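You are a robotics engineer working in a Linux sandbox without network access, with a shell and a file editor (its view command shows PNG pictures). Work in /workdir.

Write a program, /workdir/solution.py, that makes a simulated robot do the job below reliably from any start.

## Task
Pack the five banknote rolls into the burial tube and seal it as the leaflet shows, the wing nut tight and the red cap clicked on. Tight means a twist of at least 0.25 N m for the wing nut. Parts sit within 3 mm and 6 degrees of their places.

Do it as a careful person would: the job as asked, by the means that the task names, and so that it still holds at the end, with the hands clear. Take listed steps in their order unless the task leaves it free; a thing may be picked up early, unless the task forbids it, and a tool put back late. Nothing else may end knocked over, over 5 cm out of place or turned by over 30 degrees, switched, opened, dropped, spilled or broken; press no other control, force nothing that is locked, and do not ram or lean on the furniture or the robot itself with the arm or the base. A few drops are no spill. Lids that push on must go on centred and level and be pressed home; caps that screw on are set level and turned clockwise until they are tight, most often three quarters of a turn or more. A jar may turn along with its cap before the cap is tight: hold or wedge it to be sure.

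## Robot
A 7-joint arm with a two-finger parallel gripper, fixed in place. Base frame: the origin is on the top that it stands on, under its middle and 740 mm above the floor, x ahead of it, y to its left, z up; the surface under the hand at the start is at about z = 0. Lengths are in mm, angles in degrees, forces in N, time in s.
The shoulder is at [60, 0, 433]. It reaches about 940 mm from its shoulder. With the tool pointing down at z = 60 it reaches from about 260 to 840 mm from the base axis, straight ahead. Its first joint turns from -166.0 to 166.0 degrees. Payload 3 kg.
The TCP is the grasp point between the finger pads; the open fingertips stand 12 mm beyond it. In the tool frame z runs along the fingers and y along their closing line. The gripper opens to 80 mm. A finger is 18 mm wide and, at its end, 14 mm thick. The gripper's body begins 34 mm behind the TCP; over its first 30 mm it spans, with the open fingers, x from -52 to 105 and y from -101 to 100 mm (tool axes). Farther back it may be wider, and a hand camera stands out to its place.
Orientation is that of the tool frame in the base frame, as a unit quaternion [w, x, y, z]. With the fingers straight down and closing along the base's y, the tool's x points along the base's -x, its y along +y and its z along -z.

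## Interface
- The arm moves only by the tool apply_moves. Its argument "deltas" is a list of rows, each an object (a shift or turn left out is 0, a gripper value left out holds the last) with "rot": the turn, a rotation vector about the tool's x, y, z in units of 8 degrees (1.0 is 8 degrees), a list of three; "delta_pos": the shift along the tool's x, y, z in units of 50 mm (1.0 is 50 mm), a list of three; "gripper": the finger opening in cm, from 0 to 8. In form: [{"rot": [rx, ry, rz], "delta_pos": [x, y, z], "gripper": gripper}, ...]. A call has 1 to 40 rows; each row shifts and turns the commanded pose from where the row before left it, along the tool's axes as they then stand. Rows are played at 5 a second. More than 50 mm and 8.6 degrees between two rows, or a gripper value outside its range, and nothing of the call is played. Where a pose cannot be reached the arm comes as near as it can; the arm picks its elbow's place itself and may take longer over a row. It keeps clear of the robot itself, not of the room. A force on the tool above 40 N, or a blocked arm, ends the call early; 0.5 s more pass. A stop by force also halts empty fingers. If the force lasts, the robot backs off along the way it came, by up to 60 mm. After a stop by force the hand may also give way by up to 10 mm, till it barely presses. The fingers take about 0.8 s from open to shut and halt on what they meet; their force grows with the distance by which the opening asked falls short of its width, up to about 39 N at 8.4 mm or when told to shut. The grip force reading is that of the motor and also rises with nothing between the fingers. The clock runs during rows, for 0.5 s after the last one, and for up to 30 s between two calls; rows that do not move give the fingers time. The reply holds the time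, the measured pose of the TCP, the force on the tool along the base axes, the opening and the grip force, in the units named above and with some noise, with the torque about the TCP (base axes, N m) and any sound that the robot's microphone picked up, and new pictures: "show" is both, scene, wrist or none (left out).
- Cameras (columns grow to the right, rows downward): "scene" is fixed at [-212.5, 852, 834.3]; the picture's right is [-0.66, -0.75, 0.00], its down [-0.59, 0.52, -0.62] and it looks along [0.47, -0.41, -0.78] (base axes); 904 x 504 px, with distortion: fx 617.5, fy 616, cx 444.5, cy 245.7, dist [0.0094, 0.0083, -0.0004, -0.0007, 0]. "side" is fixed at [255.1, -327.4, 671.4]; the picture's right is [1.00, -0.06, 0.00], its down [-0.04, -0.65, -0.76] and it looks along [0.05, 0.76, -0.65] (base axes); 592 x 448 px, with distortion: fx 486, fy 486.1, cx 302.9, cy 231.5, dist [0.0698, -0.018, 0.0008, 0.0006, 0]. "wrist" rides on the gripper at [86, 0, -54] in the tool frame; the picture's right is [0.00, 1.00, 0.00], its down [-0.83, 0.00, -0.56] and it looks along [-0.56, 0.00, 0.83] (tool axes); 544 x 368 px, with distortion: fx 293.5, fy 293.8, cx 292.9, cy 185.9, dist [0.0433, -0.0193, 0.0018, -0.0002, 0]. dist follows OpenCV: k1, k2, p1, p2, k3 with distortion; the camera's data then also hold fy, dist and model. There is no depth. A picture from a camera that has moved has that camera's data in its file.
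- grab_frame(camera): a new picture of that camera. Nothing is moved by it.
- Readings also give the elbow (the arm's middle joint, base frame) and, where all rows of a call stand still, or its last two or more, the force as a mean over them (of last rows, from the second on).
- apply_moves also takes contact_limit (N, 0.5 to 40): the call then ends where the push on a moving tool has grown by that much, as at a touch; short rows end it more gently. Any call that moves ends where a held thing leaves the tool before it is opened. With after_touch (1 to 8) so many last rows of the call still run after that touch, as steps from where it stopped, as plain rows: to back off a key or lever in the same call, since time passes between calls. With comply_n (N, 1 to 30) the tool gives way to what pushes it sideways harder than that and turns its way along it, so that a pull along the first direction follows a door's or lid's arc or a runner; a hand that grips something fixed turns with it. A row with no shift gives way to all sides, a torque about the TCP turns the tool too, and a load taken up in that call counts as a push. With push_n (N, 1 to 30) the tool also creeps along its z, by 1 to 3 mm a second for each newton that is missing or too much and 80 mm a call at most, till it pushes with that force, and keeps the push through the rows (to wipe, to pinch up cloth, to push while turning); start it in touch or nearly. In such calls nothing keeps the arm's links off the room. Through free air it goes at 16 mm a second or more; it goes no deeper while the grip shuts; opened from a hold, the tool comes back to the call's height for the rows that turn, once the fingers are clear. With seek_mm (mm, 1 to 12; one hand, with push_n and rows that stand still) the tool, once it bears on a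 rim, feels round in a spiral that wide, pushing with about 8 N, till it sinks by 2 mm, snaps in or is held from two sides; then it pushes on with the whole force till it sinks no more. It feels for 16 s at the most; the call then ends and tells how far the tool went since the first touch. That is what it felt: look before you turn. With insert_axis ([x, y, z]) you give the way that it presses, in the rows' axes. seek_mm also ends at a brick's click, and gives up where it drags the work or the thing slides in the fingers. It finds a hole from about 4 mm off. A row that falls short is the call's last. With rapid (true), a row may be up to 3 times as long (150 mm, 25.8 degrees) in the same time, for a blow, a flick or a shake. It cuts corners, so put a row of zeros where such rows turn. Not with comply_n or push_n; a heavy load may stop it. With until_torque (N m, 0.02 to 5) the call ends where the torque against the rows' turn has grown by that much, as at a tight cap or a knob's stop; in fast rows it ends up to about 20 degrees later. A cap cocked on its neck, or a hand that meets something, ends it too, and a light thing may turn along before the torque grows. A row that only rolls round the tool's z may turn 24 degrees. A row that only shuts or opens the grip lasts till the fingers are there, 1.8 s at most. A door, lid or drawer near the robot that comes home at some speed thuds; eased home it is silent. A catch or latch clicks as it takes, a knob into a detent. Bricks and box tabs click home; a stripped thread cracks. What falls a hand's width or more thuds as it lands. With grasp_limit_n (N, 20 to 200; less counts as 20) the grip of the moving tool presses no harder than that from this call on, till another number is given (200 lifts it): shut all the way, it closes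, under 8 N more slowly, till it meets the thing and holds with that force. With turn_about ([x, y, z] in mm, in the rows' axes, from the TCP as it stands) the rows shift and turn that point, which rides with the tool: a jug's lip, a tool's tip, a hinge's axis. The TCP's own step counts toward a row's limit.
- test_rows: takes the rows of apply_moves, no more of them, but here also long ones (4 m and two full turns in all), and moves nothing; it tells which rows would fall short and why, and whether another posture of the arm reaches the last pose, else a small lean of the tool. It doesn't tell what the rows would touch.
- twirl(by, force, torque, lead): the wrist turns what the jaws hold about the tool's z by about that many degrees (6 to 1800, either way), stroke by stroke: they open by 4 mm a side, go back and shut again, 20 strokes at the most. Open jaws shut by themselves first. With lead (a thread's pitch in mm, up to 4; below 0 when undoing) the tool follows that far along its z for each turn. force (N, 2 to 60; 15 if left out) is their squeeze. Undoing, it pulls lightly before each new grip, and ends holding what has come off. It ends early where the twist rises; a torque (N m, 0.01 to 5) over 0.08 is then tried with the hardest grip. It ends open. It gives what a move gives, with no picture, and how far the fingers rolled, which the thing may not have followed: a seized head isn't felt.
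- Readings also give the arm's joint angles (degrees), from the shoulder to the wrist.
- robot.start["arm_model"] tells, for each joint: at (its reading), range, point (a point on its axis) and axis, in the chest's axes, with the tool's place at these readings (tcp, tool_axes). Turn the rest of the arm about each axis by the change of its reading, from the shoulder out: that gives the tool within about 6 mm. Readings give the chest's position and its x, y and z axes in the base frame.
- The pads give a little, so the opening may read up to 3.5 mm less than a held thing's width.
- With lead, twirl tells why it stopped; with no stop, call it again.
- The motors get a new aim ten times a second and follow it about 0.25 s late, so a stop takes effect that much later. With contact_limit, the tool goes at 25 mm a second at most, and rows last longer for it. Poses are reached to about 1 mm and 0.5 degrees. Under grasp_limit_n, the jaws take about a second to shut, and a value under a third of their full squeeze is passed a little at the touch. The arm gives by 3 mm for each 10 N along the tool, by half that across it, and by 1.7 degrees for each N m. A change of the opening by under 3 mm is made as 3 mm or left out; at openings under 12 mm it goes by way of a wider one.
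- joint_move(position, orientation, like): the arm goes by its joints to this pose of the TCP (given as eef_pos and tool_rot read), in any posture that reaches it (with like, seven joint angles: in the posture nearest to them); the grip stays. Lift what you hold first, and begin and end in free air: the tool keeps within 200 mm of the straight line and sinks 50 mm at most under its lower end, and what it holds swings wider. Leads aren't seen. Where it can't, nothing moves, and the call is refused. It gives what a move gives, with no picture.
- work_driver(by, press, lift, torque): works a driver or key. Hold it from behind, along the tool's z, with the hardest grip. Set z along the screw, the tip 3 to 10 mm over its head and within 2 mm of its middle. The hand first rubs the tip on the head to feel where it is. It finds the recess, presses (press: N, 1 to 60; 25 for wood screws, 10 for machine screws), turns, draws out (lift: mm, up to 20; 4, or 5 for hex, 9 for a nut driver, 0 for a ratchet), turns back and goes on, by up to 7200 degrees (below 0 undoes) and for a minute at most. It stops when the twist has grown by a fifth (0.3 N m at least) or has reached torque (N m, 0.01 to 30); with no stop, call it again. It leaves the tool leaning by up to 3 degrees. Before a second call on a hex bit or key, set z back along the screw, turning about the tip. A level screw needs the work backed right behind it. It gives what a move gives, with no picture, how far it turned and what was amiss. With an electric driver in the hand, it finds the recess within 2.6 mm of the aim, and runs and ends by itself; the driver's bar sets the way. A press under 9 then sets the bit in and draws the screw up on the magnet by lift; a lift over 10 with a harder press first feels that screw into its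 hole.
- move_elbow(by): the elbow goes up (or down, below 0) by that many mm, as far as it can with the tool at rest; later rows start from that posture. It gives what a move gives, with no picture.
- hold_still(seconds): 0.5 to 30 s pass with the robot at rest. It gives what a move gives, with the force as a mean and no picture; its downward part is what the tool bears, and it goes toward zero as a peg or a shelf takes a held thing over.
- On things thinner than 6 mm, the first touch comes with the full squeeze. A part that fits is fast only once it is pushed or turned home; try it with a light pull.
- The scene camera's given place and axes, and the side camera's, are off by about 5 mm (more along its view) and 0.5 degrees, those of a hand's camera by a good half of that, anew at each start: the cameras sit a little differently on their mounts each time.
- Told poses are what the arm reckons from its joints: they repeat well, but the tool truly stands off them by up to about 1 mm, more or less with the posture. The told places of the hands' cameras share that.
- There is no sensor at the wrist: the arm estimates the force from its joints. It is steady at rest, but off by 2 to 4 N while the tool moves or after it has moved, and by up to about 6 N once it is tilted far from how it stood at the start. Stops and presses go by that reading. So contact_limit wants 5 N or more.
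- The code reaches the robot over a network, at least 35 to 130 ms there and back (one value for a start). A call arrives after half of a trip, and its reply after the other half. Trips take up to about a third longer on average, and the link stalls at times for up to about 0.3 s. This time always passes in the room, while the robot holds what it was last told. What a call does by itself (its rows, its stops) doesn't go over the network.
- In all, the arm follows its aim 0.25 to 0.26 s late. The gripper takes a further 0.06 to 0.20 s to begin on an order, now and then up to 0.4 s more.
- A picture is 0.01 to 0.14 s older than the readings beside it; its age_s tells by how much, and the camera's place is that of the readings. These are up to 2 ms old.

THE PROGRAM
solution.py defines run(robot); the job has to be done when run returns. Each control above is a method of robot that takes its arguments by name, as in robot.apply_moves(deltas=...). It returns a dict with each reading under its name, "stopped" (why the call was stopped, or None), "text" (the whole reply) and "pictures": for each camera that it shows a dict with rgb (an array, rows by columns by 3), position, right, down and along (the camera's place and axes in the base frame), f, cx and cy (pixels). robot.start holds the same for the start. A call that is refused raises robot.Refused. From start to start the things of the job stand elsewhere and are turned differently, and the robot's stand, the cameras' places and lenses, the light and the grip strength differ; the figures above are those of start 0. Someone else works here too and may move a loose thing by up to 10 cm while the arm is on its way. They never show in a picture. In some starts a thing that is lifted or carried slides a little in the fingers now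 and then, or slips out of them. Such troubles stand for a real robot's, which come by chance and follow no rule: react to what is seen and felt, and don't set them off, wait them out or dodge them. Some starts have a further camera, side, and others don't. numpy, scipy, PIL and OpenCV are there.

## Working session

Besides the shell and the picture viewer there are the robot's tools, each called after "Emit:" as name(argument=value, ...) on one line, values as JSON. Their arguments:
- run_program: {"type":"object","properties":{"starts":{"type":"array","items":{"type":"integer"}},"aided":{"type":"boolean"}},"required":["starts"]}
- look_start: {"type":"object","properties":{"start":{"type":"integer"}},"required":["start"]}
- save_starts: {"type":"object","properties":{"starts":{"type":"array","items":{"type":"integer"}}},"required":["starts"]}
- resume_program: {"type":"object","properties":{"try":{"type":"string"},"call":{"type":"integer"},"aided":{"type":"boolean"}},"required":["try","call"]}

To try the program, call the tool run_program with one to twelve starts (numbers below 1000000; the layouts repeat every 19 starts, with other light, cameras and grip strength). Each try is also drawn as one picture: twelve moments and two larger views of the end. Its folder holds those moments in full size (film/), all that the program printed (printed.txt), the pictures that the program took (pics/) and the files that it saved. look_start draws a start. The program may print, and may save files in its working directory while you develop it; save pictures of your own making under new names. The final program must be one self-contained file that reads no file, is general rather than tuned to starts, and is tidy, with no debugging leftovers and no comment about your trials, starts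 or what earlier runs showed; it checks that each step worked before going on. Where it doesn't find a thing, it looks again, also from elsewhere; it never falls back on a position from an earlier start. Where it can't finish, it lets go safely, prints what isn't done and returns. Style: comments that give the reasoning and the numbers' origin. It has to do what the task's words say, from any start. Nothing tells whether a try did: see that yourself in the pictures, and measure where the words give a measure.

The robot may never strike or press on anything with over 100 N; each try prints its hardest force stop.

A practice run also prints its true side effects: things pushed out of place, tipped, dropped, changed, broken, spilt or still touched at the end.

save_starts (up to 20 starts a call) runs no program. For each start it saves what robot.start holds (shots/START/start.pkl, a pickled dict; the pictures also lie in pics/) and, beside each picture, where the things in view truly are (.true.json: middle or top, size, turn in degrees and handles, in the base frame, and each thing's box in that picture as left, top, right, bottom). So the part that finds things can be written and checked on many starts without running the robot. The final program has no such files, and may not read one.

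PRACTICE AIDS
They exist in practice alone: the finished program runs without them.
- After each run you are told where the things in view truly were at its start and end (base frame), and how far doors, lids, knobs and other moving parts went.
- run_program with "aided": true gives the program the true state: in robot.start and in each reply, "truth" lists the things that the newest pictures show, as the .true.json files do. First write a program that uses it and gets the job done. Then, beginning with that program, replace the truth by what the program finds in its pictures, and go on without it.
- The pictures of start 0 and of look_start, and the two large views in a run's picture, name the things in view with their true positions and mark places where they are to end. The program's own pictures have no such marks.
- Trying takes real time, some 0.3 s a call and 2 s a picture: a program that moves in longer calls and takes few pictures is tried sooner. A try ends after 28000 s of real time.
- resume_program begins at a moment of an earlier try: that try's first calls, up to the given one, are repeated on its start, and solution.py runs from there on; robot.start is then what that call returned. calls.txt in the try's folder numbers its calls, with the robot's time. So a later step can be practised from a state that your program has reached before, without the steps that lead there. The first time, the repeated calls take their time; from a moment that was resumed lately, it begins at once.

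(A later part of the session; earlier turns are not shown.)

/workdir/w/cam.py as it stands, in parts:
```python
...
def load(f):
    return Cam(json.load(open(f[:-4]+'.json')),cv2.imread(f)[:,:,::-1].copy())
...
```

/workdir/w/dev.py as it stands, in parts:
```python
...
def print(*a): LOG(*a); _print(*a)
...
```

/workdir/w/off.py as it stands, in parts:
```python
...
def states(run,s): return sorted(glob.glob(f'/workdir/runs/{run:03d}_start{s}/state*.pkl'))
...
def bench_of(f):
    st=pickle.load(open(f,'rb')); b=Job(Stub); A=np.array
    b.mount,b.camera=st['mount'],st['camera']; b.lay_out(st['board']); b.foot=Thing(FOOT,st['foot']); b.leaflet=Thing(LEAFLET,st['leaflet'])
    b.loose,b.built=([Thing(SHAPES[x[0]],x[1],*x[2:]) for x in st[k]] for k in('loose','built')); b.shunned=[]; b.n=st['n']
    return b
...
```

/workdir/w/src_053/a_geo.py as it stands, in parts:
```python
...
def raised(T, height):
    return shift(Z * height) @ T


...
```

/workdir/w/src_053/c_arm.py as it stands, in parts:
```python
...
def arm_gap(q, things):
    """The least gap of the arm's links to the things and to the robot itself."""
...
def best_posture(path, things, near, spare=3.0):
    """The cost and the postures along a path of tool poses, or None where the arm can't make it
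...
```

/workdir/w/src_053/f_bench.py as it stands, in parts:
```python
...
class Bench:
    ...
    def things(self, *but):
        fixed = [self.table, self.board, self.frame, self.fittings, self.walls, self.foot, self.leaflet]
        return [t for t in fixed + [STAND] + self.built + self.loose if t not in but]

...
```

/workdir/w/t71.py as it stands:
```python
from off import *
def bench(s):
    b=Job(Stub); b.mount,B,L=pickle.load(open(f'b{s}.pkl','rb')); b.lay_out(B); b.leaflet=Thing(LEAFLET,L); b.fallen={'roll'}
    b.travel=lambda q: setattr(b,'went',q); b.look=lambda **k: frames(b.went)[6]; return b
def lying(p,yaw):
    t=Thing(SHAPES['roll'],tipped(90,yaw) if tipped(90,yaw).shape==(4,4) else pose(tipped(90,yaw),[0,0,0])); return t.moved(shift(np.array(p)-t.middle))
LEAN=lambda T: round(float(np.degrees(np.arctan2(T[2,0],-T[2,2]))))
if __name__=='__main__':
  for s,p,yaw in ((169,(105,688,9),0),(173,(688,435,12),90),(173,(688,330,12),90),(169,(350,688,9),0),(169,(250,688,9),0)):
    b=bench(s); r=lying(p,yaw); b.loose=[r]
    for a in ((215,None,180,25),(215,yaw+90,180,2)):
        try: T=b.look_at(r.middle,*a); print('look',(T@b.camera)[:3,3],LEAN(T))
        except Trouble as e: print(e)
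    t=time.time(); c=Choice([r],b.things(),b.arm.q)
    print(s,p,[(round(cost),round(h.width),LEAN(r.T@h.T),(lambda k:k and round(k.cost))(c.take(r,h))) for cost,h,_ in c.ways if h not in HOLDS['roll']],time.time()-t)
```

```bash
cd /workdir/w; grep -E "^ *#(12[5-9]|13[0-9]|14[0-2]) " ../runs/053_start241/log.txt | grep -v -E "stack|cups" | cut -c1-140; sed -n 127,140p ../runs/053_start241/calls.txt | tr '\n' ';'; echo; cat > t73.py <<'E'
from t71 import *
for s,n in ((241,131),(241,221),(238,187)):
    d=pickle.load(open(glob.glob(f'../runs/053_start{s}/p{n}_*.pkl')[0],'rb')); T=d['tool']; b=bench_of([f for f in states(53,s) if int(f[-7:-4])<n][-1])
    print(s,T[:3,3],T[:3,2],LEAN(T))
    f=best_posture([raised(T,-60),raised(T,75)] if s==241 else [raised(T,-135),T],b.things(*b.loose),b.arm.q)
    print(f[0],f[1][0],f[1][-1],arm_gap(f[1],b.things(*b.loose)))
E
python3 t73.py; grep -h "JM asked" ../runs/053_start2{38,41}/log.txt | head
```

```text
#126 284s examined roll d[-1.7 -2.8 -0.4] r[  1.  100.   -0.8] E[-0.2 -2.4 -0.1] t90/90 merit=0.42
#126 284s ends roll d[0. 0. 0.] r[0. 0. 0.] E[-0.2 -2.4 -0.1] t90/90 clear=19.82761001586914
#126 284s plan roll p[343.3  10.8 149.9] w72.9 g0.0 F[-1.5  0.8  2.2] take=82.26 leave=57.3 lean=-75 w=24.0
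#129 313s relocated roll d[-0.2  2.3  0. ] r[0.  0.  0.3] E[-0.5 -0.1 -0.1] t90/90 merit=0.47 sights=1.0
#131 315s relocated roll d[ 0. -0.  0.] r[ 0.   0.  -0.1] E[-0.4 -0.1 -0.1] t90/90 merit=0.48 sights=1.0
#134 320s gripped p[265.8  34.6  23.8] w23.0 g21.1 F[-1.1  0.4  2.3] off[-0.2 -0.  -0.3] 
#142 334s in hand roll d[ 0.6  1.  -0.3] r[-0.7 -0.3 -0. ] E[-0.2  0.2 -0.1] t1/1 merit=0.56
127 309.1 s joint_move;128 312.0 s joint_move;129 312.9 s apply_moves;130 314.4 s apply_moves;131 315.2 s apply_moves;132 316.6 s apply_moves;133 318.6 s apply_moves;134 320.4 s apply_moves;135 323.0 s apply_moves;136 324.0 s apply_moves;137 324.8 s apply_moves;138 327.0 s joint_move;139 328.7 s joint_move;140 331.1 s joint_move;
241 [265.8  34.3  83.8] [-0.   -0.26 -0.97] 15
100.53195777651806 [  71.55   50.02  -20.72  151.14  129.75    9.88 -164.  ] [  16.03   16.79   23.46  162.08  123.39  -21.79 -173.73] [15.88 26.16 26.17 26.18 26.25 26.62 26.04 26.16]
241 [264.6  34.3  83.8] [ 0.   -0.26 -0.96] 15
99.81178655401351 [  71.83   50.19  -20.59  151.03  130.8     9.54 -165.5 ] [  20.61   16.52   19.51  162.07  124.67  -21.1  -175.18] [15.64 24.45 24.46 24.47 24.52 24.71 24.4  24.45]
238 [670.4 183.7 153. ] [-0.21  0.42 -0.88] -28
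30.997396299218018 [   9.77   60.85    2.23   87.88   36.24   45.71 -137.  ] [  10.63   43.04    0.42   97.73   34.25   52.96 -132.38] [40. 40. 40. 40. 40. 40. 40. 40.]
```

```bash
cd /workdir && ls src w | head -100 && wc -l src/*.py && cat w/ed.py && cat w/build.py
```

```text
src:
a_geo.py
b_parts.py
c_arm.py
d_eye.py
e_find.py
f_bench.py
g_plan.py
h_hand.py
i_job.py

w:
b169.pkl
b173.pkl
base.py
build.py
cam.py
cases.pkl
cases.py
d1.py
d2.py
d3.py
dev.py
drop.py
drops.py
e1.py
e10.py
e11.py
e12.py
e13.py
e14.py
e15.py
e16.py
e17.py
e18.py
e19.py
e2.py
e20.py
e21.py
e22.py
e3.py
e4.py
e5.py
e6.py
e7.py
e8.py
e9.py
ed.py
emb.py
emb2.py
final_026.py
final_033.py
final_047.py
final_048.py
kin.py
l0.png
l1.png
l2.png
l3.png
lg.sh
lib.py
lint.py
m.png
m2.png
meas.py
mkres.py
mock.py
mos.py
moved.pkl
nutpics.pkl
o1.txt
o2.txt
odd.pkl
off.py
p1.py
pm.py
po.py
pr.py
r1.py
r2.py
res.py
routes.pkl
sc0.png
sc12.png
sc16.png
sc4.png
sc8.png
src_017
src_019
src_023
src_024
src_026
src_033
src_042
src_047
src_048
src_053
state.py
strokes.py
t1.py
   306 src/a_geo.py
    62 src/b_parts.py
   301 src/c_arm.py
   214 src/d_eye.py
   331 src/e_find.py
   259 src/f_bench.py
   236 src/g_plan.py
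   196 src/h_hand.py
   497 src/i_job.py
  2402 total
def sub(f,a,b):
    f=[x for x in __import__('glob').glob('/workdir/src/*.py') if x.split('/')[-1].startswith(f)][0]
    s=open(f).read(); assert s.count(a)==1,(f,a,s.count(a)); open(f,'w').write(s.replace(a,b))
def cut(f,a,z,b):
    "replace from a up to (not including) z"
    f=[x for x in __import__('glob').glob('/workdir/src/*.py') if x.split('/')[-1].startswith(f)][0]
    s=open(f).read(); assert s.count(a)==1,(f,a,s.count(a)); i=s.index(a); k=s.index(z,i+len(a)) if z else len(s); open(f,'w').write(s[:i]+b+s[k:])
import glob,sys,re,ast
s='\n\n\n'.join(open(f).read().strip('\n') for f in sorted(glob.glob('/workdir/src/[a-y]_*.py')))+'\n'
if not sys.argv[1:]:
    s=re.sub(r'(?m)^ *self\.trace\(.*\n','',s)
    s=s.replace("\n    def trace(self, *what, **data):\n        pass\n","")
    assert 'trace' not in s.replace('retrace','')
for f in sys.argv[1:]: s+='\n\n'+open(f).read()
compile(s,'solution.py','exec'); open('/workdir/solution.py','w').write(s); print(s.count('\n'),'lines', 'DEV' if sys.argv[1:] else 'FINAL')
```

```bash
cd /workdir && cat src/a_geo.py src/b_parts.py
```

```text
"""Pack five banknote rolls into the burial tube and seal it, in the leaflet's order:
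seal ring, drying puck, roll carrier, rolls, pipe, lid, washer, wing nut, red cap.

Every part is a small solid model. The models are fitted to the edges in the hand camera's
pictures, and the same models keep the hand and the arm clear of things. Sizes of parts and of
the hand were measured in close pictures. Units: mm, degrees, N; poses are 4 x 4 matrices.

Four kinds of numbers recur:
- A slack (three shifts, three turns) says how far a thing may be off before it is fitted. It
  follows from what is known of it: a part on the board can only slide and turn, for example.
- Reaches are the pixels within which an edge is sought, from wide to narrow. The first covers the
  slack; the last, 1.5, is about the blur of a picture.
- Costs weigh one choice against another. A point stands for about 5 degrees of joint motion.
- Speeds (mm/s) are 60 to 200 in free air, 25 near things, and 6 to 12 where contact is expected:
  the arm stops 0.25 s late, and 12 mm/s keeps that within 3 mm, or 10 N.
"""
import itertools
import re
from functools import cached_property, lru_cache, partial

import cv2
import numpy as np
from scipy.spatial import ConvexHull
from scipy.spatial.transform import Rotation

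X, Z = np.eye(3)[::2]
inv, norm = np.linalg.inv, np.linalg.norm


class Trouble(Exception):
    """A step did not work as planned; it may be tried again after a new look."""


# ---------------------------------------------------------------------------------------------
# Poses

def pose(rotation=np.eye(3), place=(0, 0, 0)):
    T = np.eye(4)
    T[:3, :3], T[:3, 3] = rotation, place
    return T


def shift(vector):
    return pose(place=vector)


def turn(vector):
    """The pose of a rotation vector in degrees."""
    return pose(Rotation.from_rotvec(vector, degrees=True).as_matrix())


def spin(axis, angle):
    """Rotation matrices about a coordinate axis (0, 1 or 2), for any array of angles."""
    c, s = np.cos(np.radians(angle)), np.sin(np.radians(angle))
    i, j = (axis + 1) % 3, (axis + 2) % 3
    R = np.zeros(np.shape(angle) + (3, 3))
    R[..., axis, axis], R[..., i, i], R[..., j, j], R[..., j, i], R[..., i, j] = 1, c, c, s, -s
    return R


def put(T, points):
    """Points carried by a pose, or by each of an array of poses."""
    points = np.asarray(points, float)
    if T.ndim == 2:
        return points @ T[:3, :3].T + T[:3, 3]
    return points @ np.swapaxes(T[..., :3, :3], -1, -2) + T[..., None, :3, 3]


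def unit(v):
    return v / (norm(v, axis=-1, keepdims=True) + 1e-9)


def wrap(angle, period=360):
    return (angle + period / 2) % period - period / 2


def heading_of(v):
    return np.degrees(np.arctan2(v[1], v[0]))


def tilt_of(T):
    return np.degrees(np.arccos(np.clip(T[2, 2], -1, 1)))


def twist(A, B):
    """The rotation vector from pose A to pose B, in A's axes."""
    return Rotation.from_matrix(A[:3, :3].T @ B[:3, :3]).as_rotvec(degrees=True)


def swing(a, b):
    """The shortest turn that takes direction a to direction b."""
    axis = np.cross(a, b)
    return turn(unit(axis) * np.degrees(np.arctan2(norm(axis), np.dot(a, b))))


def about(point, T):
    """The motion T made about a point instead of the origin."""
    return shift(point) @ T @ shift(-np.asarray(point))


def raised(T, height):
    return shift(Z * height) @ T


def between(A, B, stride, sweep):
    """Poses after A up to B, no more than stride mm and sweep degrees apart."""
    way, bend = B[:3, 3] - A[:3, 3], twist(A, B)
    count = max(1, int(np.ceil(max(norm(way) / stride, norm(bend) / sweep) - 1e-6)))
    return [shift(way * k / count) @ A @ turn(bend * k / count) for k in range(1, count + 1)]


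def stance(heading, lean=0.0):
    """A tool pose with the fingers down. The hand camera looks toward the heading; with lean
    above 0 the hand leans that way, which lifts the camera's side."""
    return pose(spin(2, heading) @ spin(1, lean) @ np.diag([-1.0, 1.0, -1.0]))


# ---------------------------------------------------------------------------------------------
# Solids

def line_points(a, b, pitch):
    """Points along a line, short of its ends, with their tangents."""
    a, b = np.asarray(a, float), np.asarray(b, float)
    count = max(1, int(norm(b - a) / pitch))
    return a + np.outer((np.arange(count) + 0.5) / count, b - a), np.tile(unit(b - a), (count, 1))


class Tube:
    """A rod, ring or cone along z: radius below (and on top), from z0 to z1, with a bore."""

    def __init__(self, radius, z0, z1, bore=0.0, top=None, at=(0.0, 0.0)):
        self.radius, self.z0, self.z1, self.bore, self.at = radius, z0, z1, bore, np.array(at)
        self.slope = 0.0 if top is None else (top - radius) / (z1 - z0)

    def radius_at(self, z):
        return self.radius + self.slope * (z - self.z0)

    def distance(self, P):
        rho, z = np.hypot(P[..., 0] - self.at[0], P[..., 1] - self.at[1]), P[..., 2]
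        side = rho - (self.radius_at(np.clip(z, self.z0, self.z1)) if self.slope else self.radius)
        if self.bore:
            side = np.maximum(side, self.bore - rho)
        end = np.maximum(self.z0 - z, z - self.z1)
        return np.where((side > 0) & (end > 0), np.hypot(side, end), np.maximum(side, end))

    def blocks(self, P, D, grow):
        """Whether the lines from P to P + D pass through the solid, grown by so much."""
        p, d = P[:, :2] - self.at, D[:, :2]
        a, b = (d * d).sum(1) + 1e-9, (p * d).sum(1)
        radius = min(self.radius, self.radius_at(self.z1)) + grow
        half = np.sqrt(np.maximum(b * b - a * ((p * p).sum(1) - radius ** 2), 0))
        ends = (np.array([[self.z0 - grow], [self.z1 + grow]]) - P[:, 2]) / (D[:, 2] + 1e-9)
        first = np.maximum(np.maximum((-b - half) / a, ends.min(0)), 0)
        last = np.minimum(np.minimum((-b + half) / a, ends.max(0)), 1)
        widest = np.maximum(norm(p + d * first[:, None], axis=1), norm(p + d * last[:, None], axis=1))
        return (first < last) & (widest > (self.bore and self.bore - grow))

    def creases(self, pitch):
        for z in (self.z0, self.z1):
            for r in filter(None, (self.radius_at(z), self.bore)):
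                a = np.linspace(0, 2 * np.pi, max(12, int(2 * np.pi * r / pitch)), endpoint=False)
                out = np.c_[np.cos(a), np.sin(a), 0 * a]
                yield np.r_[self.at, z] + r * out, np.cross(Z, out)

    def limbs(self, eye, pitch):
        """The two lines where the round side turns away from the eye."""
        off = eye[:2] - self.at
        cosine = self.radius_at(eye[2]) / (norm(off) + 1e-9)
        if abs(cosine) < 1:
            for a in np.arctan2(off[1], off[0]) + np.arccos(cosine) * np.array([1, -1]):
                out = np.array([np.cos(a), np.sin(a)])
                ends = [np.r_[self.at + out * self.radius_at(z), z] for z in (self.z0, self.z1)]
                yield line_points(*ends, pitch)


class Block:
    """The convex solid round some corners. Its distance errs on the near side."""

    def __init__(self, corners):
        self.corners = np.array(corners, float)
        self.planes = np.unique(ConvexHull(self.corners).equations.round(4) + 0.0, axis=0)

    def distance(self, P):
        flat = self.planes[:, :3] @ P.reshape(-1, 3).T + self.planes[:, 3:]
        return flat.max(0).reshape(P.shape[:-1])

    def blocks(self, P, D, grow):
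        outside, rate = self.planes[:, :3] @ P.T + self.planes[:, 3:] - grow, self.planes[:, :3] @ D.T + 1e-9
        meets = -outside / rate
        return np.where(rate < 0, meets, 0).max(0, initial=0) < np.where(rate > 0, meets, 1).min(0, initial=1)

    def creases(self, pitch):
        on = np.abs(self.corners @ self.planes[:, :3].T + self.planes[:, 3]) < 0.1
        for i, j in itertools.combinations(range(len(on)), 2):
            if (on[i] & on[j]).sum() >= 2:
                yield line_points(self.corners[i], self.corners[j], pitch)

    def limbs(self, eye, pitch):
        return ()


def box(xs, ys, zs):
    return Block(list(itertools.product(xs, ys, zs)))


def prism(outline, ys):
    """An outline of (x, z) points drawn out along y."""
    return Block([(x, y, z) for x, z in outline for y in ys])


def rectangle(half_x, half_y, z, x=0.0, y=0.0):
    corners = [(x + i * half_x, y + j * half_y, z) for i, j in ((1, 1), (-1, 1), (-1, -1), (1, -1))]
    return list(zip(corners, corners[1:] + corners[:1]))


def joined(pieces):
    return tuple(np.concatenate(column) for column in zip(*pieces))


class Shape:
    """Solids that move as one. pitch is the spacing of their edge points, tint their colour;
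    lines, if given, are the only edges that pictures are searched for. Above the height dome,
    edges are rounded off and show only against the background."""

    def __init__(self, solids, pitch=50.0, name=None, tint=None, lines=None, dome=np.inf):
        self.solids, self.pitch, self.name, self.tint, self.dome = solids, pitch, name, tint, dome
        self.skin, tangents = joined(piece for s in solids for piece in s.creases(pitch))
        self.drawn = lines is not None
        self.edges = (joined(line_points(a, b, pitch) for a, b in lines) if self.drawn
                      else (self.skin, tangents))
        extent = np.concatenate([self.skin] + [s.corners for s in solids if isinstance(s, Block)])
        self.low, self.high = extent.min(0), extent.max(0)
        self.middle = (self.low + self.high) / 2
        self.radius = norm(extent - self.middle, axis=1).max()

    def distance(self, P):
        return np.min([s.distance(P) for s in self.solids], axis=0)

    def blocks(self, P, eye, grow=-0.15):
        return np.any([s.blocks(P, eye - P, grow) for s in self.solids], axis=0)

    def outline(self, eye):
        """The edge points and tangents that an eye (in the shape's frame) can see."""
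        if self.drawn:
            return self.edges
        P, T = joined([self.edges] + [p for s in self.solids for p in s.limbs(eye, self.pitch)])
        keep = ~self.blocks(P, eye) & (norm(np.cross(unit(eye - P), T), axis=1) > 0.3)
        soft = P[:, 2] > self.dome
        if soft.any():
            keep[soft] &= ~self.blocks(P[soft], 2 * P[soft] - eye)
        return P[keep], T[keep]


class Thing:
    """A shape at a pose in the base frame. One in doubt needs a close look before it is taken."""

    def __init__(self, shape, T, doubt=False):
        self.shape, self.T, self.name, self.doubt = shape, T, shape.name, doubt

    def moved(self, motion):
        return Thing(self.shape, motion @ self.T)

    @property
    def middle(self):
        return put(self.T, self.shape.middle)

    @cached_property
    def skin(self):
        return put(self.T, self.shape.skin)

    @cached_property
    def bounds(self):
        corners = put(self.T, list(itertools.product(*zip(self.shape.low, self.shape.high))))
        return corners.min(0), corners.max(0)


def gap(points, things, radii=0.0, far=40.0):
    """For each set of points (the last axis but one), the least distance to any of the things.
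    Gaps wider than far are of no interest."""
    least = np.full(points.shape[:-1], far) + radii
    flat, out = points.reshape(-1, 3), least.reshape(-1)
    slack = far + np.max(radii)
    low, high = flat.min(0) - slack, flat.max(0) + slack
    for thing in things:
        shape = thing.shape
        if (thing.bounds[0] > high).any() or (thing.bounds[1] < low).any():
            continue
        local = thing.T[:3, :3].T @ flat.T - (thing.T[:3, 3] @ thing.T[:3, :3])[:, None]
        near = np.flatnonzero(((local > shape.low[:, None] - slack)
                               & (local < shape.high[:, None] + slack)).all(0))
        if len(near):
            out[near] = np.minimum(out[near], shape.distance(local[:, near].T))
    return (least - radii).min(-1)


def hidden(points, eye, things, grow=-0.15):
    """Which points lie behind any of the things, as seen from the eye."""
    out, rays = np.zeros(len(points), bool), unit(points - eye)
    for thing in things:
        passes = norm(np.cross(rays, thing.middle - eye), axis=1)
        near = np.flatnonzero(passes < thing.shape.radius + grow + 1)
        if len(near):
            back = inv(thing.T)
            out[near] |= thing.shape.blocks(put(back, points[near]), put(back, eye), grow)
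    return out

# ---------------------------------------------------------------------------------------------
# The kit. A part's origin is the middle of its underside, with z up as in the leaflet.

BORE = 4.3                                  # all that goes on the 8 mm rod has this hole
CUPS = [put(turn(Z * 72 * k), X * 35.1) for k in range(5)]
CUP_FLOOR, CUP_RIM = 4.0, 21.5
WING = [(8.2, 1.3), (22.4, 8.2), (24.7, 18.0), (20.1, 21.3), (8.2, 11.5)]

SHAPES = {shape.name: shape for shape in (
    Shape([Tube(58, 0, 6, bore=52.1)], 6, "ring"),
    Shape([Tube(27, 0, 14, bore=4.5)], 3, "puck", "blue"),
    Shape([Tube(50.5, 0, CUP_FLOOR, bore=BORE), Tube(8, CUP_FLOOR, 48, bore=BORE)]
          + [Tube(15.15, CUP_FLOOR, CUP_RIM, bore=12.65, at=c[:2]) for c in CUPS], 5, "carrier"),
    Shape([Tube(10.7, 0, 2, top=12), Tube(12, 2, 63), Tube(12, 63, 65, top=10.7), Tube(1.7, -0.1, 65.1)],
          2.5, "roll", "orange"),
    Shape([Tube(55.2, 0, 110, bore=52.1)], 6, "pipe"),
    Shape([Tube(51.5, 0, 10, bore=BORE), Tube(57.8, 10, 16, bore=BORE), Tube(20.5, 16, 31.5, bore=BORE)],
          4, "lid"),
    Shape([Tube(15, 0, 9, bore=4.4)], 2, "washer"),
    Shape([Tube(9.3, 0, 12, bore=4.2), Tube(9.3, 12, 13, bore=4.2, top=8.1), prism(WING, (-1.8, 1.8)),
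           prism([(-x, z) for x, z in WING], (-1.8, 1.8))], 1.8, "nut"),
    Shape([Tube(7.4, 0, 20.5, bore=4), Tube(7.4, 20.5, 23, top=4)], 1.5, "cap", "red", dome=20))}

SMALL, STEEL, DISCS = ("washer", "nut", "cap"), ("washer", "nut"), ("washer", "puck")

# The foot: a square plate, the spigot that ring and pipe go round, and the rod.
PLATE, SPIGOT, ROD_TIP = 10.0, 24.0, 186.0
FOOT = Shape([box((-60, 60), (-60, 60), (0, PLATE)), Tube(51.5, PLATE, SPIGOT, top=49.3),
              Tube(4, SPIGOT, ROD_TIP)], 5)

# Where each part's underside comes to rest, above the foot's: the heights of the parts under it.
# The nut slides down to where its thread takes, and is then screwed down onto the washer.
SEATS = {"ring": PLATE, "puck": SPIGOT, "carrier": SPIGOT + 14, "pipe": PLATE + 6, "lid": 116.0,
         "washer": 147.5, "nut": 164.0, "cap": 177.4}
NUT_DOWN, THREAD_PITCH = 156.5, 1.25        # an M8 thread

# The board's frame: the origin is on the table under its middle, x points to the leaflet, y along
# the board. Fixed on it are the foot's frame, two rails for the ring and five roll holders.
BOARD_TOP, RAIL_TOP, BOARD_HALF = 8.0, 14.0, np.array([150.0, 350.0])
FOOT_PLACE = np.array([30.0, 0.0, BOARD_TOP])
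RAILS = [box((12, 128), (y - 3, y + 3), (BOARD_TOP, RAIL_TOP)) for y in (130, 190)]
HOLDERS = [Tube(17, BOARD_TOP, 16, bore=12.8, at=(x, 295)) for x in range(-110, 111, 55)]
BOARD = Shape([box((-150, 150), (-350, 350), (0, BOARD_TOP))], 10,
              lines=rectangle(144, 344, BOARD_TOP) + rectangle(68.6, 68.6, 16, 30)
              + rectangle(60.8, 60.8, 16, 30))
FRAME = Shape([box((-38.6, 98.6), (-68.6, 68.6), (BOARD_TOP, 16))], 4,
              lines=rectangle(68.6, 68.6, 16, 30) + rectangle(60.8, 60.8, 16, 30))
FITTINGS = Shape(RAILS + HOLDERS, 6)

# The leaflet leans back at 60 degrees on a prop; the origin is under its lower edge.
CARD = [(0, -210, 5), (0, 210, 5), (148, 210, 266), (148, -210, 266)]
LEAFLET = Shape([prism([(-3, 0), (195, 0), (153, 266), (148, 266)], (-210, 210))], 10,
                lines=list(zip(CARD, CARD[1:] + CARD[:1])))
LEAFLET_PLACE = np.array([169.5, 0.0, 0.0])

# The table, and the two walls of the corner it stands in (the board's frame).
TABLE = Shape([box((-1500, 1500), (-1500, 1500), (-300, 0))], 500)
CORNER = np.array([382.0, 650.0])
WALLS = Shape([box((CORNER[0], 900), (-1500, 1500), (0, 1500)),
               box((-1500, 900), (CORNER[1], 1200), (0, 1500))], 500)
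```

```bash
cd /workdir && cat src/c_arm.py
```

```text
# ---------------------------------------------------------------------------------------------
# The robot's body. Lengths and ranges are those of robot.start["arm_model"] with all joints at 0;
# the joints turn about z and y by turns. The elbow is only used as far as the straight arm, at 27 degrees.

SHOULDER = np.array([60.0, 0.0, 433.0])
LINKS = np.array([[0, 0, 0], [0, 0, 0], [0, 0, 316], [82.5, 0, 0], [-82.5, 0, 384], [0, 0, 0],
                  [-88, 0, 207]], float)
RANGES = np.array([[-164, 164], [-99, 99], [-164, 164], [27, 174], [-164, 164], [-33, 179],
                   [-209, 119]], float)

# The stand: plate, column and camera mast. Then the arm's own foot.
STAND = Thing(Shape([box((-210, 153), (-130, 215), (66, 101)), Tube(95, 0, 70),
                     Tube(38, 100, 1500, at=(-160, 170))], 40), np.eye(4))
TRUNK = Thing(Shape([Tube(76, 100, 250, at=(60, 0)), box((-100, 60), (-95, 95), (100, 235)),
                     Tube(66, 250, 400, at=(60, 0))]), np.eye(4))

# Balls that cover the links: (joint, x, y, z, radius) in the frame behind that joint.
BALLS = np.array([
    (0, 0, -68, 0, 60), (0, 0, 0, 0, 62), (0, 0, 68, 0, 60), (0, 0, -35, -65, 60),
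    (1, 0, 35, 65, 60), (1, 0, 0, 135, 60), (2, 0, 0, -110, 60), (2, 25, 20, -55, 60),
    (3, 0, 58, 0, 56), (3, 0, 0, 0, 58), (3, 0, -58, 0, 56), (3, -50, -25, 50, 60),
    (4, 0, 0, -275, 60), (4, 0, 10, -220, 60), (4, 0, 48, -175, 48), (4, 0, 75, -130, 42),
    (4, 0, 85, -90, 42), (4, 0, 85, -48, 46), (4, 0, 80, 0, 53), (4, 0, 35, 0, 55),
    (5, 0, -8, 0, 53), (5, -45, 0, 0, 52), (5, -88, 0, -40, 49), (5, -88, 0, -5, 49),
    (5, -88, 0, 35, 48), (6, 0, 0, -135, 49), (6, 16, -62, -124, 29), (6, -16, -62, -124, 29),
    (6, 0, 62, -113, 16), (6, 0, 90, -113, 16),
    (6, 0, -72, -68, 42), (6, 0, 0, -68, 42), (6, 0, 72, -68, 42), (6, 92, 0, -66, 24),
    (6, -38, 0, -62, 26), (6, 0, 45, -10, 24), (6, 0, -45, -10, 24)], float)
UPPER_ARM, FOREARM, WRIST, HAND = slice(0, 8), slice(8, 17), slice(17, 30), slice(30, None)


def lattice(block, pitch):
    """Points all over a block of eight corners that are listed as by box()."""
    c = block.corners.reshape(2, 2, 2, 3)
    counts = [int(np.ceil(norm(np.diff(c, axis=k), axis=-1).max() / pitch)) + 1 for k in range(3)]
    weights = [np.c_[np.linspace(1, 0, n), np.linspace(0, 1, n)] for n in counts]
    outer = np.ones(counts, bool)
    outer[1:-1, 1:-1, 1:-1] = False
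    return np.einsum("ia,jb,kc,abcd->ijkd", *weights, c)[outer]


def fingers(opening):
    """Tip, slanting shank and root of both fingers, in the tool frame."""
    pieces = [((-9, 9), [(0, 12), (0, -3.5), (14, 12), (14, -3.5)]),
              ((-10, 10), [(6, -3.5), (15, -24), (15.5, -3.5), (31, -24)]),
              ((-10.5, 10.5), [(12, -24), (12, -34), (31, -24), (31, -34)])]
    return [Block([(x, side * (opening / 2 + out), z) for x in xs for out, z in outline])
            for side in (1, -1) for xs, outline in pieces]


# The palm, the box on its back, the camera and its stalk.
HAND_BODY = np.concatenate([lattice(block, 7.5) for block in (
    Block([(s * x, y, z) for s in (-1, 1) for y in (-101, 101) for x, z in ((19, -34), (27, -104))]),
    box((-52, -24), (-16, 16), (-82, -42)),
    prism([(73, -64), (99, -47), (86, -86), (112, -68)], (-14, 14)),
    prism([(24, -102), (24, -87), (84, -81), (78, -68)], (-6, 6)))])


@lru_cache(maxsize=None)
def finger_points(opening):
    return np.concatenate([lattice(block, 5.0) for block in fingers(opening)])


def hand_points(opening):
    return np.concatenate([HAND_BODY, finger_points(round(opening * 2) / 2)])


def frames(q):
    """The poses behind the seven joints, the last being the tool's; q may hold many postures."""
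    q = np.asarray(q, float)
    out = np.zeros(q.shape + (4, 4))
    place, R = SHOULDER, np.eye(3)
    for i in range(7):
        place, R = place + R @ LINKS[i], R @ spin(1 if i % 2 else 2, q[..., i])
        out[..., i, :3, :3], out[..., i, :3, 3], out[..., i, 3, 3] = R, place, 1
    return out


def headroom(q):
    """Degrees left to each joint."""
    return np.minimum(q - RANGES[:, 0], RANGES[:, 1] - q)


def postures(T):
    """All postures that reach a tool pose, found in closed form for each angle of the last joint:
    that fixes the wrist's middle, whose distance gives the elbow, and so on inward."""
    q7 = np.arange(*RANGES[6], 1.5)
    F6 = T[:3, :3] @ spin(2, -q7)
    wrist = T[:3, 3] - F6 @ LINKS[6] - SHOULDER
    upper, lower = LINKS[2] + LINKS[3], LINKS[4]
    cosine = ((wrist ** 2).sum(1) - upper @ upper - lower @ lower) / (2 * norm(upper) * norm(lower))
    found = []
    with np.errstate(invalid="ignore"):
        q4 = np.degrees(np.arccos(cosine) + np.arccos(unit(upper) @ unit(lower)))
        in4, in6 = spin(1, -q4) @ upper + lower, np.einsum("nji,nj->ni", F6, wrist)
        roll = np.degrees(np.arcsin(-in6[:, 1] / in4[:, 0]))
        for q5 in (roll, wrap(180 - roll)):
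            q6 = np.arctan2(in4[:, 0] * np.cos(np.radians(q5)), in4[:, 2]) - np.arctan2(in6[:, 0], in6[:, 2])
            q6 = wrap(np.degrees(q6) - RANGES[5].mean()) + RANGES[5].mean()
            F3 = F6 @ spin(1, -q6) @ spin(2, -q5) @ spin(1, -q4)
            for s in (1, -1):
                shoulder = np.degrees([np.arctan2(s * F3[:, 1, 2], s * F3[:, 0, 2]),
                                       s * np.arccos(F3[:, 2, 2]),
                                       np.arctan2(s * F3[:, 2, 1], -s * F3[:, 2, 0])])
                found.append(np.c_[shoulder.T, q4, q5, q6, q7])
        found = np.concatenate(found)
        return found[(headroom(found) > 3).all(1)]


def follow(q, path):
    """The postures that rows along a path lead to: the arm takes the least joint motion."""
    trail = [q]
    scale = np.array([0.003] * 3 + [1.0] * 3)      # brings mm and radians to a like size
    for T in path:
        for _ in range(2):
            F = frames(q)
            axes = np.where((np.arange(7) % 2)[:, None], F[..., :3, 1], F[..., :3, 2])
            tool = F[:, 6]
            J = np.concatenate([np.cross(axes, tool[:, None, :3, 3] - F[..., :3, 3]), axes], -1) * scale
            bend = np.cross(tool[:, :3, :3], T[:3, :3], axis=-2).sum(-1) / 2
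            error = np.c_[T[:3, 3] - tool[:, :3, 3], bend] * scale
            weights = np.linalg.solve(np.swapaxes(J, 1, 2) @ J + 1e-5 * np.eye(6), error[..., None])
            q = q + np.degrees(J @ weights)[..., 0]
        trail.append(q)
    return np.stack(trail, 1)


def arm_gap(q, things):
    """The least gap of the arm's links to the things and to the robot itself."""
    F = frames(q)[..., BALLS[:, 0].astype(int), :, :]
    P, r = np.einsum("...ij,...j->...i", F[..., :3, :3], BALLS[:, 1:4]) + F[..., :3, 3], BALLS[:, 4]
    links, outer = slice(4, HAND.start), slice(WRIST.start, None)
    least = np.minimum(gap(P[..., links, :], things, r[links]), gap(P[..., outer, :], [TRUNK], r[outer]))
    for a, b in ((UPPER_ARM, outer), (FOREARM, HAND)):
        apart = norm(P[..., a, None, :] - P[..., None, b, :], axis=-1) - r[a, None] - r[b]
        least = np.minimum(least, apart.min((-1, -2)))
    return least


def strain(q):
    """How awkward a posture is: joints near their ends, the elbow or wrist swung out."""
    return (0.25 * (np.clip(16 - headroom(q), 0, None) ** 2).sum(-1)
            + 0.25 * np.abs(q[..., 2]) + 0.15 * np.abs(q[..., 4]) + np.clip(np.abs(q[..., 4]) - 110, 0, None))


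def journey(a, b):
    """The effort of a joint move, in degrees; the last joint alone does little harm."""
    return norm((b - a) * [1, 1, 1, 1, 0.8, 0.8, 0.5], axis=-1)


ARM_MARGIN = 10.0       # the balls are generous, so the true gap is wider


def best_posture(path, things, near, spare=3.0):
    """The cost and the postures along a path of tool poses, or None where the arm can't make it
    with spare degrees left to each joint. The path begins at its tightest pose; rows retrace it
    the same way in both directions."""
    q = postures(path[0])
    if not len(q):
        return None
    q = q[np.argsort(strain(q) + 0.2 * journey(near, q))]
    _, first = np.unique((q / 14).round(), axis=0, return_index=True)
    steps = [T for A, B in zip(path, path[1:]) for T in between(A, B, 20, 10)]
    trails = follow(q[np.sort(first)[:40]], steps)
    arrives = norm(frames(trails[:, -1])[:, 6, :3, 3] - path[-1][:3, 3], axis=1) < 1
    trails = trails[arrives & (headroom(trails).min((1, 2)) > spare)]
    if not len(trails):
        return None
    clear = arm_gap(trails, things).min(1)
    cost = strain(trails).max(1) + 0.2 * journey(near, trails[:, -1]) + 2 * np.clip(25 - clear, 0, None)
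    cost[clear < ARM_MARGIN] = np.inf
    best = cost.argmin()
    return (cost[best], trails[best]) if np.isfinite(cost[best]) else None


def route(start, goal, things, points):
    """Postures to pass so that joint moves from start to goal keep the arm and the points (the
    hand and its load, in the tool frame) clear: straight, or by way of postures out of a cloud
    that lies above the straight way. Branches grow through the cloud from both ends till they meet."""
    def room(q):
        # With the margin of 22 mm, the 8 keep the hand outside the 26 that the robot insists on.
        tool = put(frames(q)[..., 6, :, :], points)
        return np.min([gap(tool, things), gap(tool, [TRUNK]) - 8, arm_gap(q, things) + 12], axis=0)

    margin = min(22.0, room(np.array([start, goal])).min() - 2)

    def free(a, b):
        way = np.linspace(a, b, int(np.abs(b - a).max() / 2.5) + 2)
        return all(room(part).min() >= margin for part in (way[::6], way))

    if free(start, goal):
        return [goal]
    cloud = np.concatenate([follow(q[None], between(T, raised(T, 280), 20, 10))[0, 2::3]
                            for q in np.linspace(start, goal, 5) for T in [frames(q)[6]]])
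    random, trees = np.random.default_rng(0), ([[start]], [[goal]])

    def length(way):        # each stop costs time too
        return journey(np.array(way[:-1]), np.array(way[1:])).sum() + 25 * len(way)

    for spread in (0, 12, 25, 40, 60, 60):
        stops = random.normal(np.repeat(cloud, 3, axis=0), spread) if spread else cloud
        stops = stops.clip(RANGES[:, 0] + 5, RANGES[:, 1] - 5)
        for tree, q in itertools.product(trees, stops[room(stops) > margin]):
            nearest = min(tree, key=lambda branch: journey(branch[-1], q))
            for branch in (tree[0], nearest):
                if free(branch[-1], q):
                    tree.append(branch + [q])
                    break
        pairs = sorted(itertools.product(*trees), key=lambda pair: journey(pair[0][-1], pair[1][-1]))[:150]
        for out, back in sorted(pairs, key=lambda pair: length(pair[0] + pair[1][::-1])):
            if free(out[-1], back[-1]):
                return out[1:] + back[::-1][np.array_equal(out[-1], back[-1]):]
    raise Trouble("no clear way for the arm")


def straight_legs(a, b):
    """A joint move in legs that joint_move takes as they are: it allows 200 mm of bulge and
    50 mm of sag."""
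    P = frames(np.linspace(a, b, 15))[:, 6, :3, 3]
    bulge = norm(P - np.linspace(P[0], P[-1], 15), axis=1).max()
    if bulge < 150 and P[:, 2].min() > min(P[0, 2], P[-1, 2]) - 30:
        return [b]
    return straight_legs(a, (a + b) / 2) + straight_legs((a + b) / 2, b)


class Arm:
    """The robot's controls in the base frame. Rows count from the commanded pose, kept in aim."""

    def __init__(self, robot):
        self.robot, self.clicked = robot, False
        self.note(robot.start)
        self.aim = self.tool

    def note(self, reply):
        w, x, y, z = reply["tool_rot"]
        self.reply, self.width = reply, reply["width"]
        self.tool = pose(Rotation.from_quat([x, y, z, w]).as_matrix(), reply["eef_pos"])
        self.q = np.array(reply["joint angles"])
        self.clicked |= bool(re.search("heard: .*(snap|click)", reply.get("text", "")))
        return reply

    def astray(self):
        """Poses are reached to 1 mm and 0.5 degrees; more means a load or a lost aim."""
        return norm(self.tool[:3, 3] - self.aim[:3, 3]) > 1.6 or norm(twist(self.tool, self.aim)) > 0.9

    def move(self, *targets, speed=200.0, sweep=8.0, opening=None, rest=0, loaded=False, **options):
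        """Straight lines through the targets at speed mm/s; a target may be a pair (pose, speed).
        Returns why the call was stopped, or None. Unless loaded, a lost aim is taken anew."""
        if not loaded and self.astray():
            self.aim = self.tool
        path = [self.aim]
        for target in targets:
            T, pace = target if isinstance(target, tuple) else (target, speed)
            path += between(path[-1], T, pace / 5, sweep)
        # Rows are played at 5 a second, 40 to a call, in units of 8 degrees, 50 mm and 1 cm.
        rows = [{"rot": (twist(A, B) / 8).round(6).tolist(),
                 "delta_pos": (put(inv(A), B[:3, 3]) / 50).round(6).tolist()}
                for A, B in zip(path, path[1:])] + [{} for _ in range(rest)]
        if opening is not None:
            rows[0]["gripper"] = float(np.clip(opening, 0, 80)) / 10
        show = options.pop("show", None)
        for first in range(0, len(rows), 40):
            extra = {"show": show} if show and first + 40 >= len(rows) else {}
            reply = self.note(self.robot.apply_moves(deltas=rows[first:first + 40], **options, **extra))
            if reply["stopped"]:
                self.aim = self.tool
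                return reply["stopped"]
        self.aim = path[-1]
        return None

    def glide(self, *targets, **options):
        """A move through free air, which has to arrive."""
        stopped = self.move(*targets, **options)
        if stopped or norm(self.tool[:3, 3] - self.aim[:3, 3]) > 5:
            raise Trouble(f"the hand did not arrive ({stopped})")

    def grip(self, opening, **options):
        self.move(opening=opening, rest=1, loaded=True, **options)

    def travel(self, goal, things, points):
        """Go to a posture by the joints, round the things."""
        for stop in route(self.q, goal, things, points):
            for q in straight_legs(self.q, stop):
                self.leg(q)

    def leg(self, q, halvings=3):
        """One joint move. A refused one is made in halves, and a refused short one by rows."""
        T = frames(q)[6]
        x, y, z, w = Rotation.from_matrix(T[:3, :3]).as_quat().tolist()
        try:
            self.note(self.robot.joint_move(position=T[:3, 3].tolist(), orientation=[w, x, y, z],
                                            like=q.tolist()))
        except self.robot.Refused:
            if not halvings:
                return self.glide(T)
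            self.leg((self.q + q) / 2, halvings - 1)
            return self.leg(q, halvings - 1)
        self.aim = self.tool if self.reply["stopped"] else T
        if self.reply["stopped"]:
            raise Trouble(f"the arm was stopped on its way ({self.reply['stopped']})")
```

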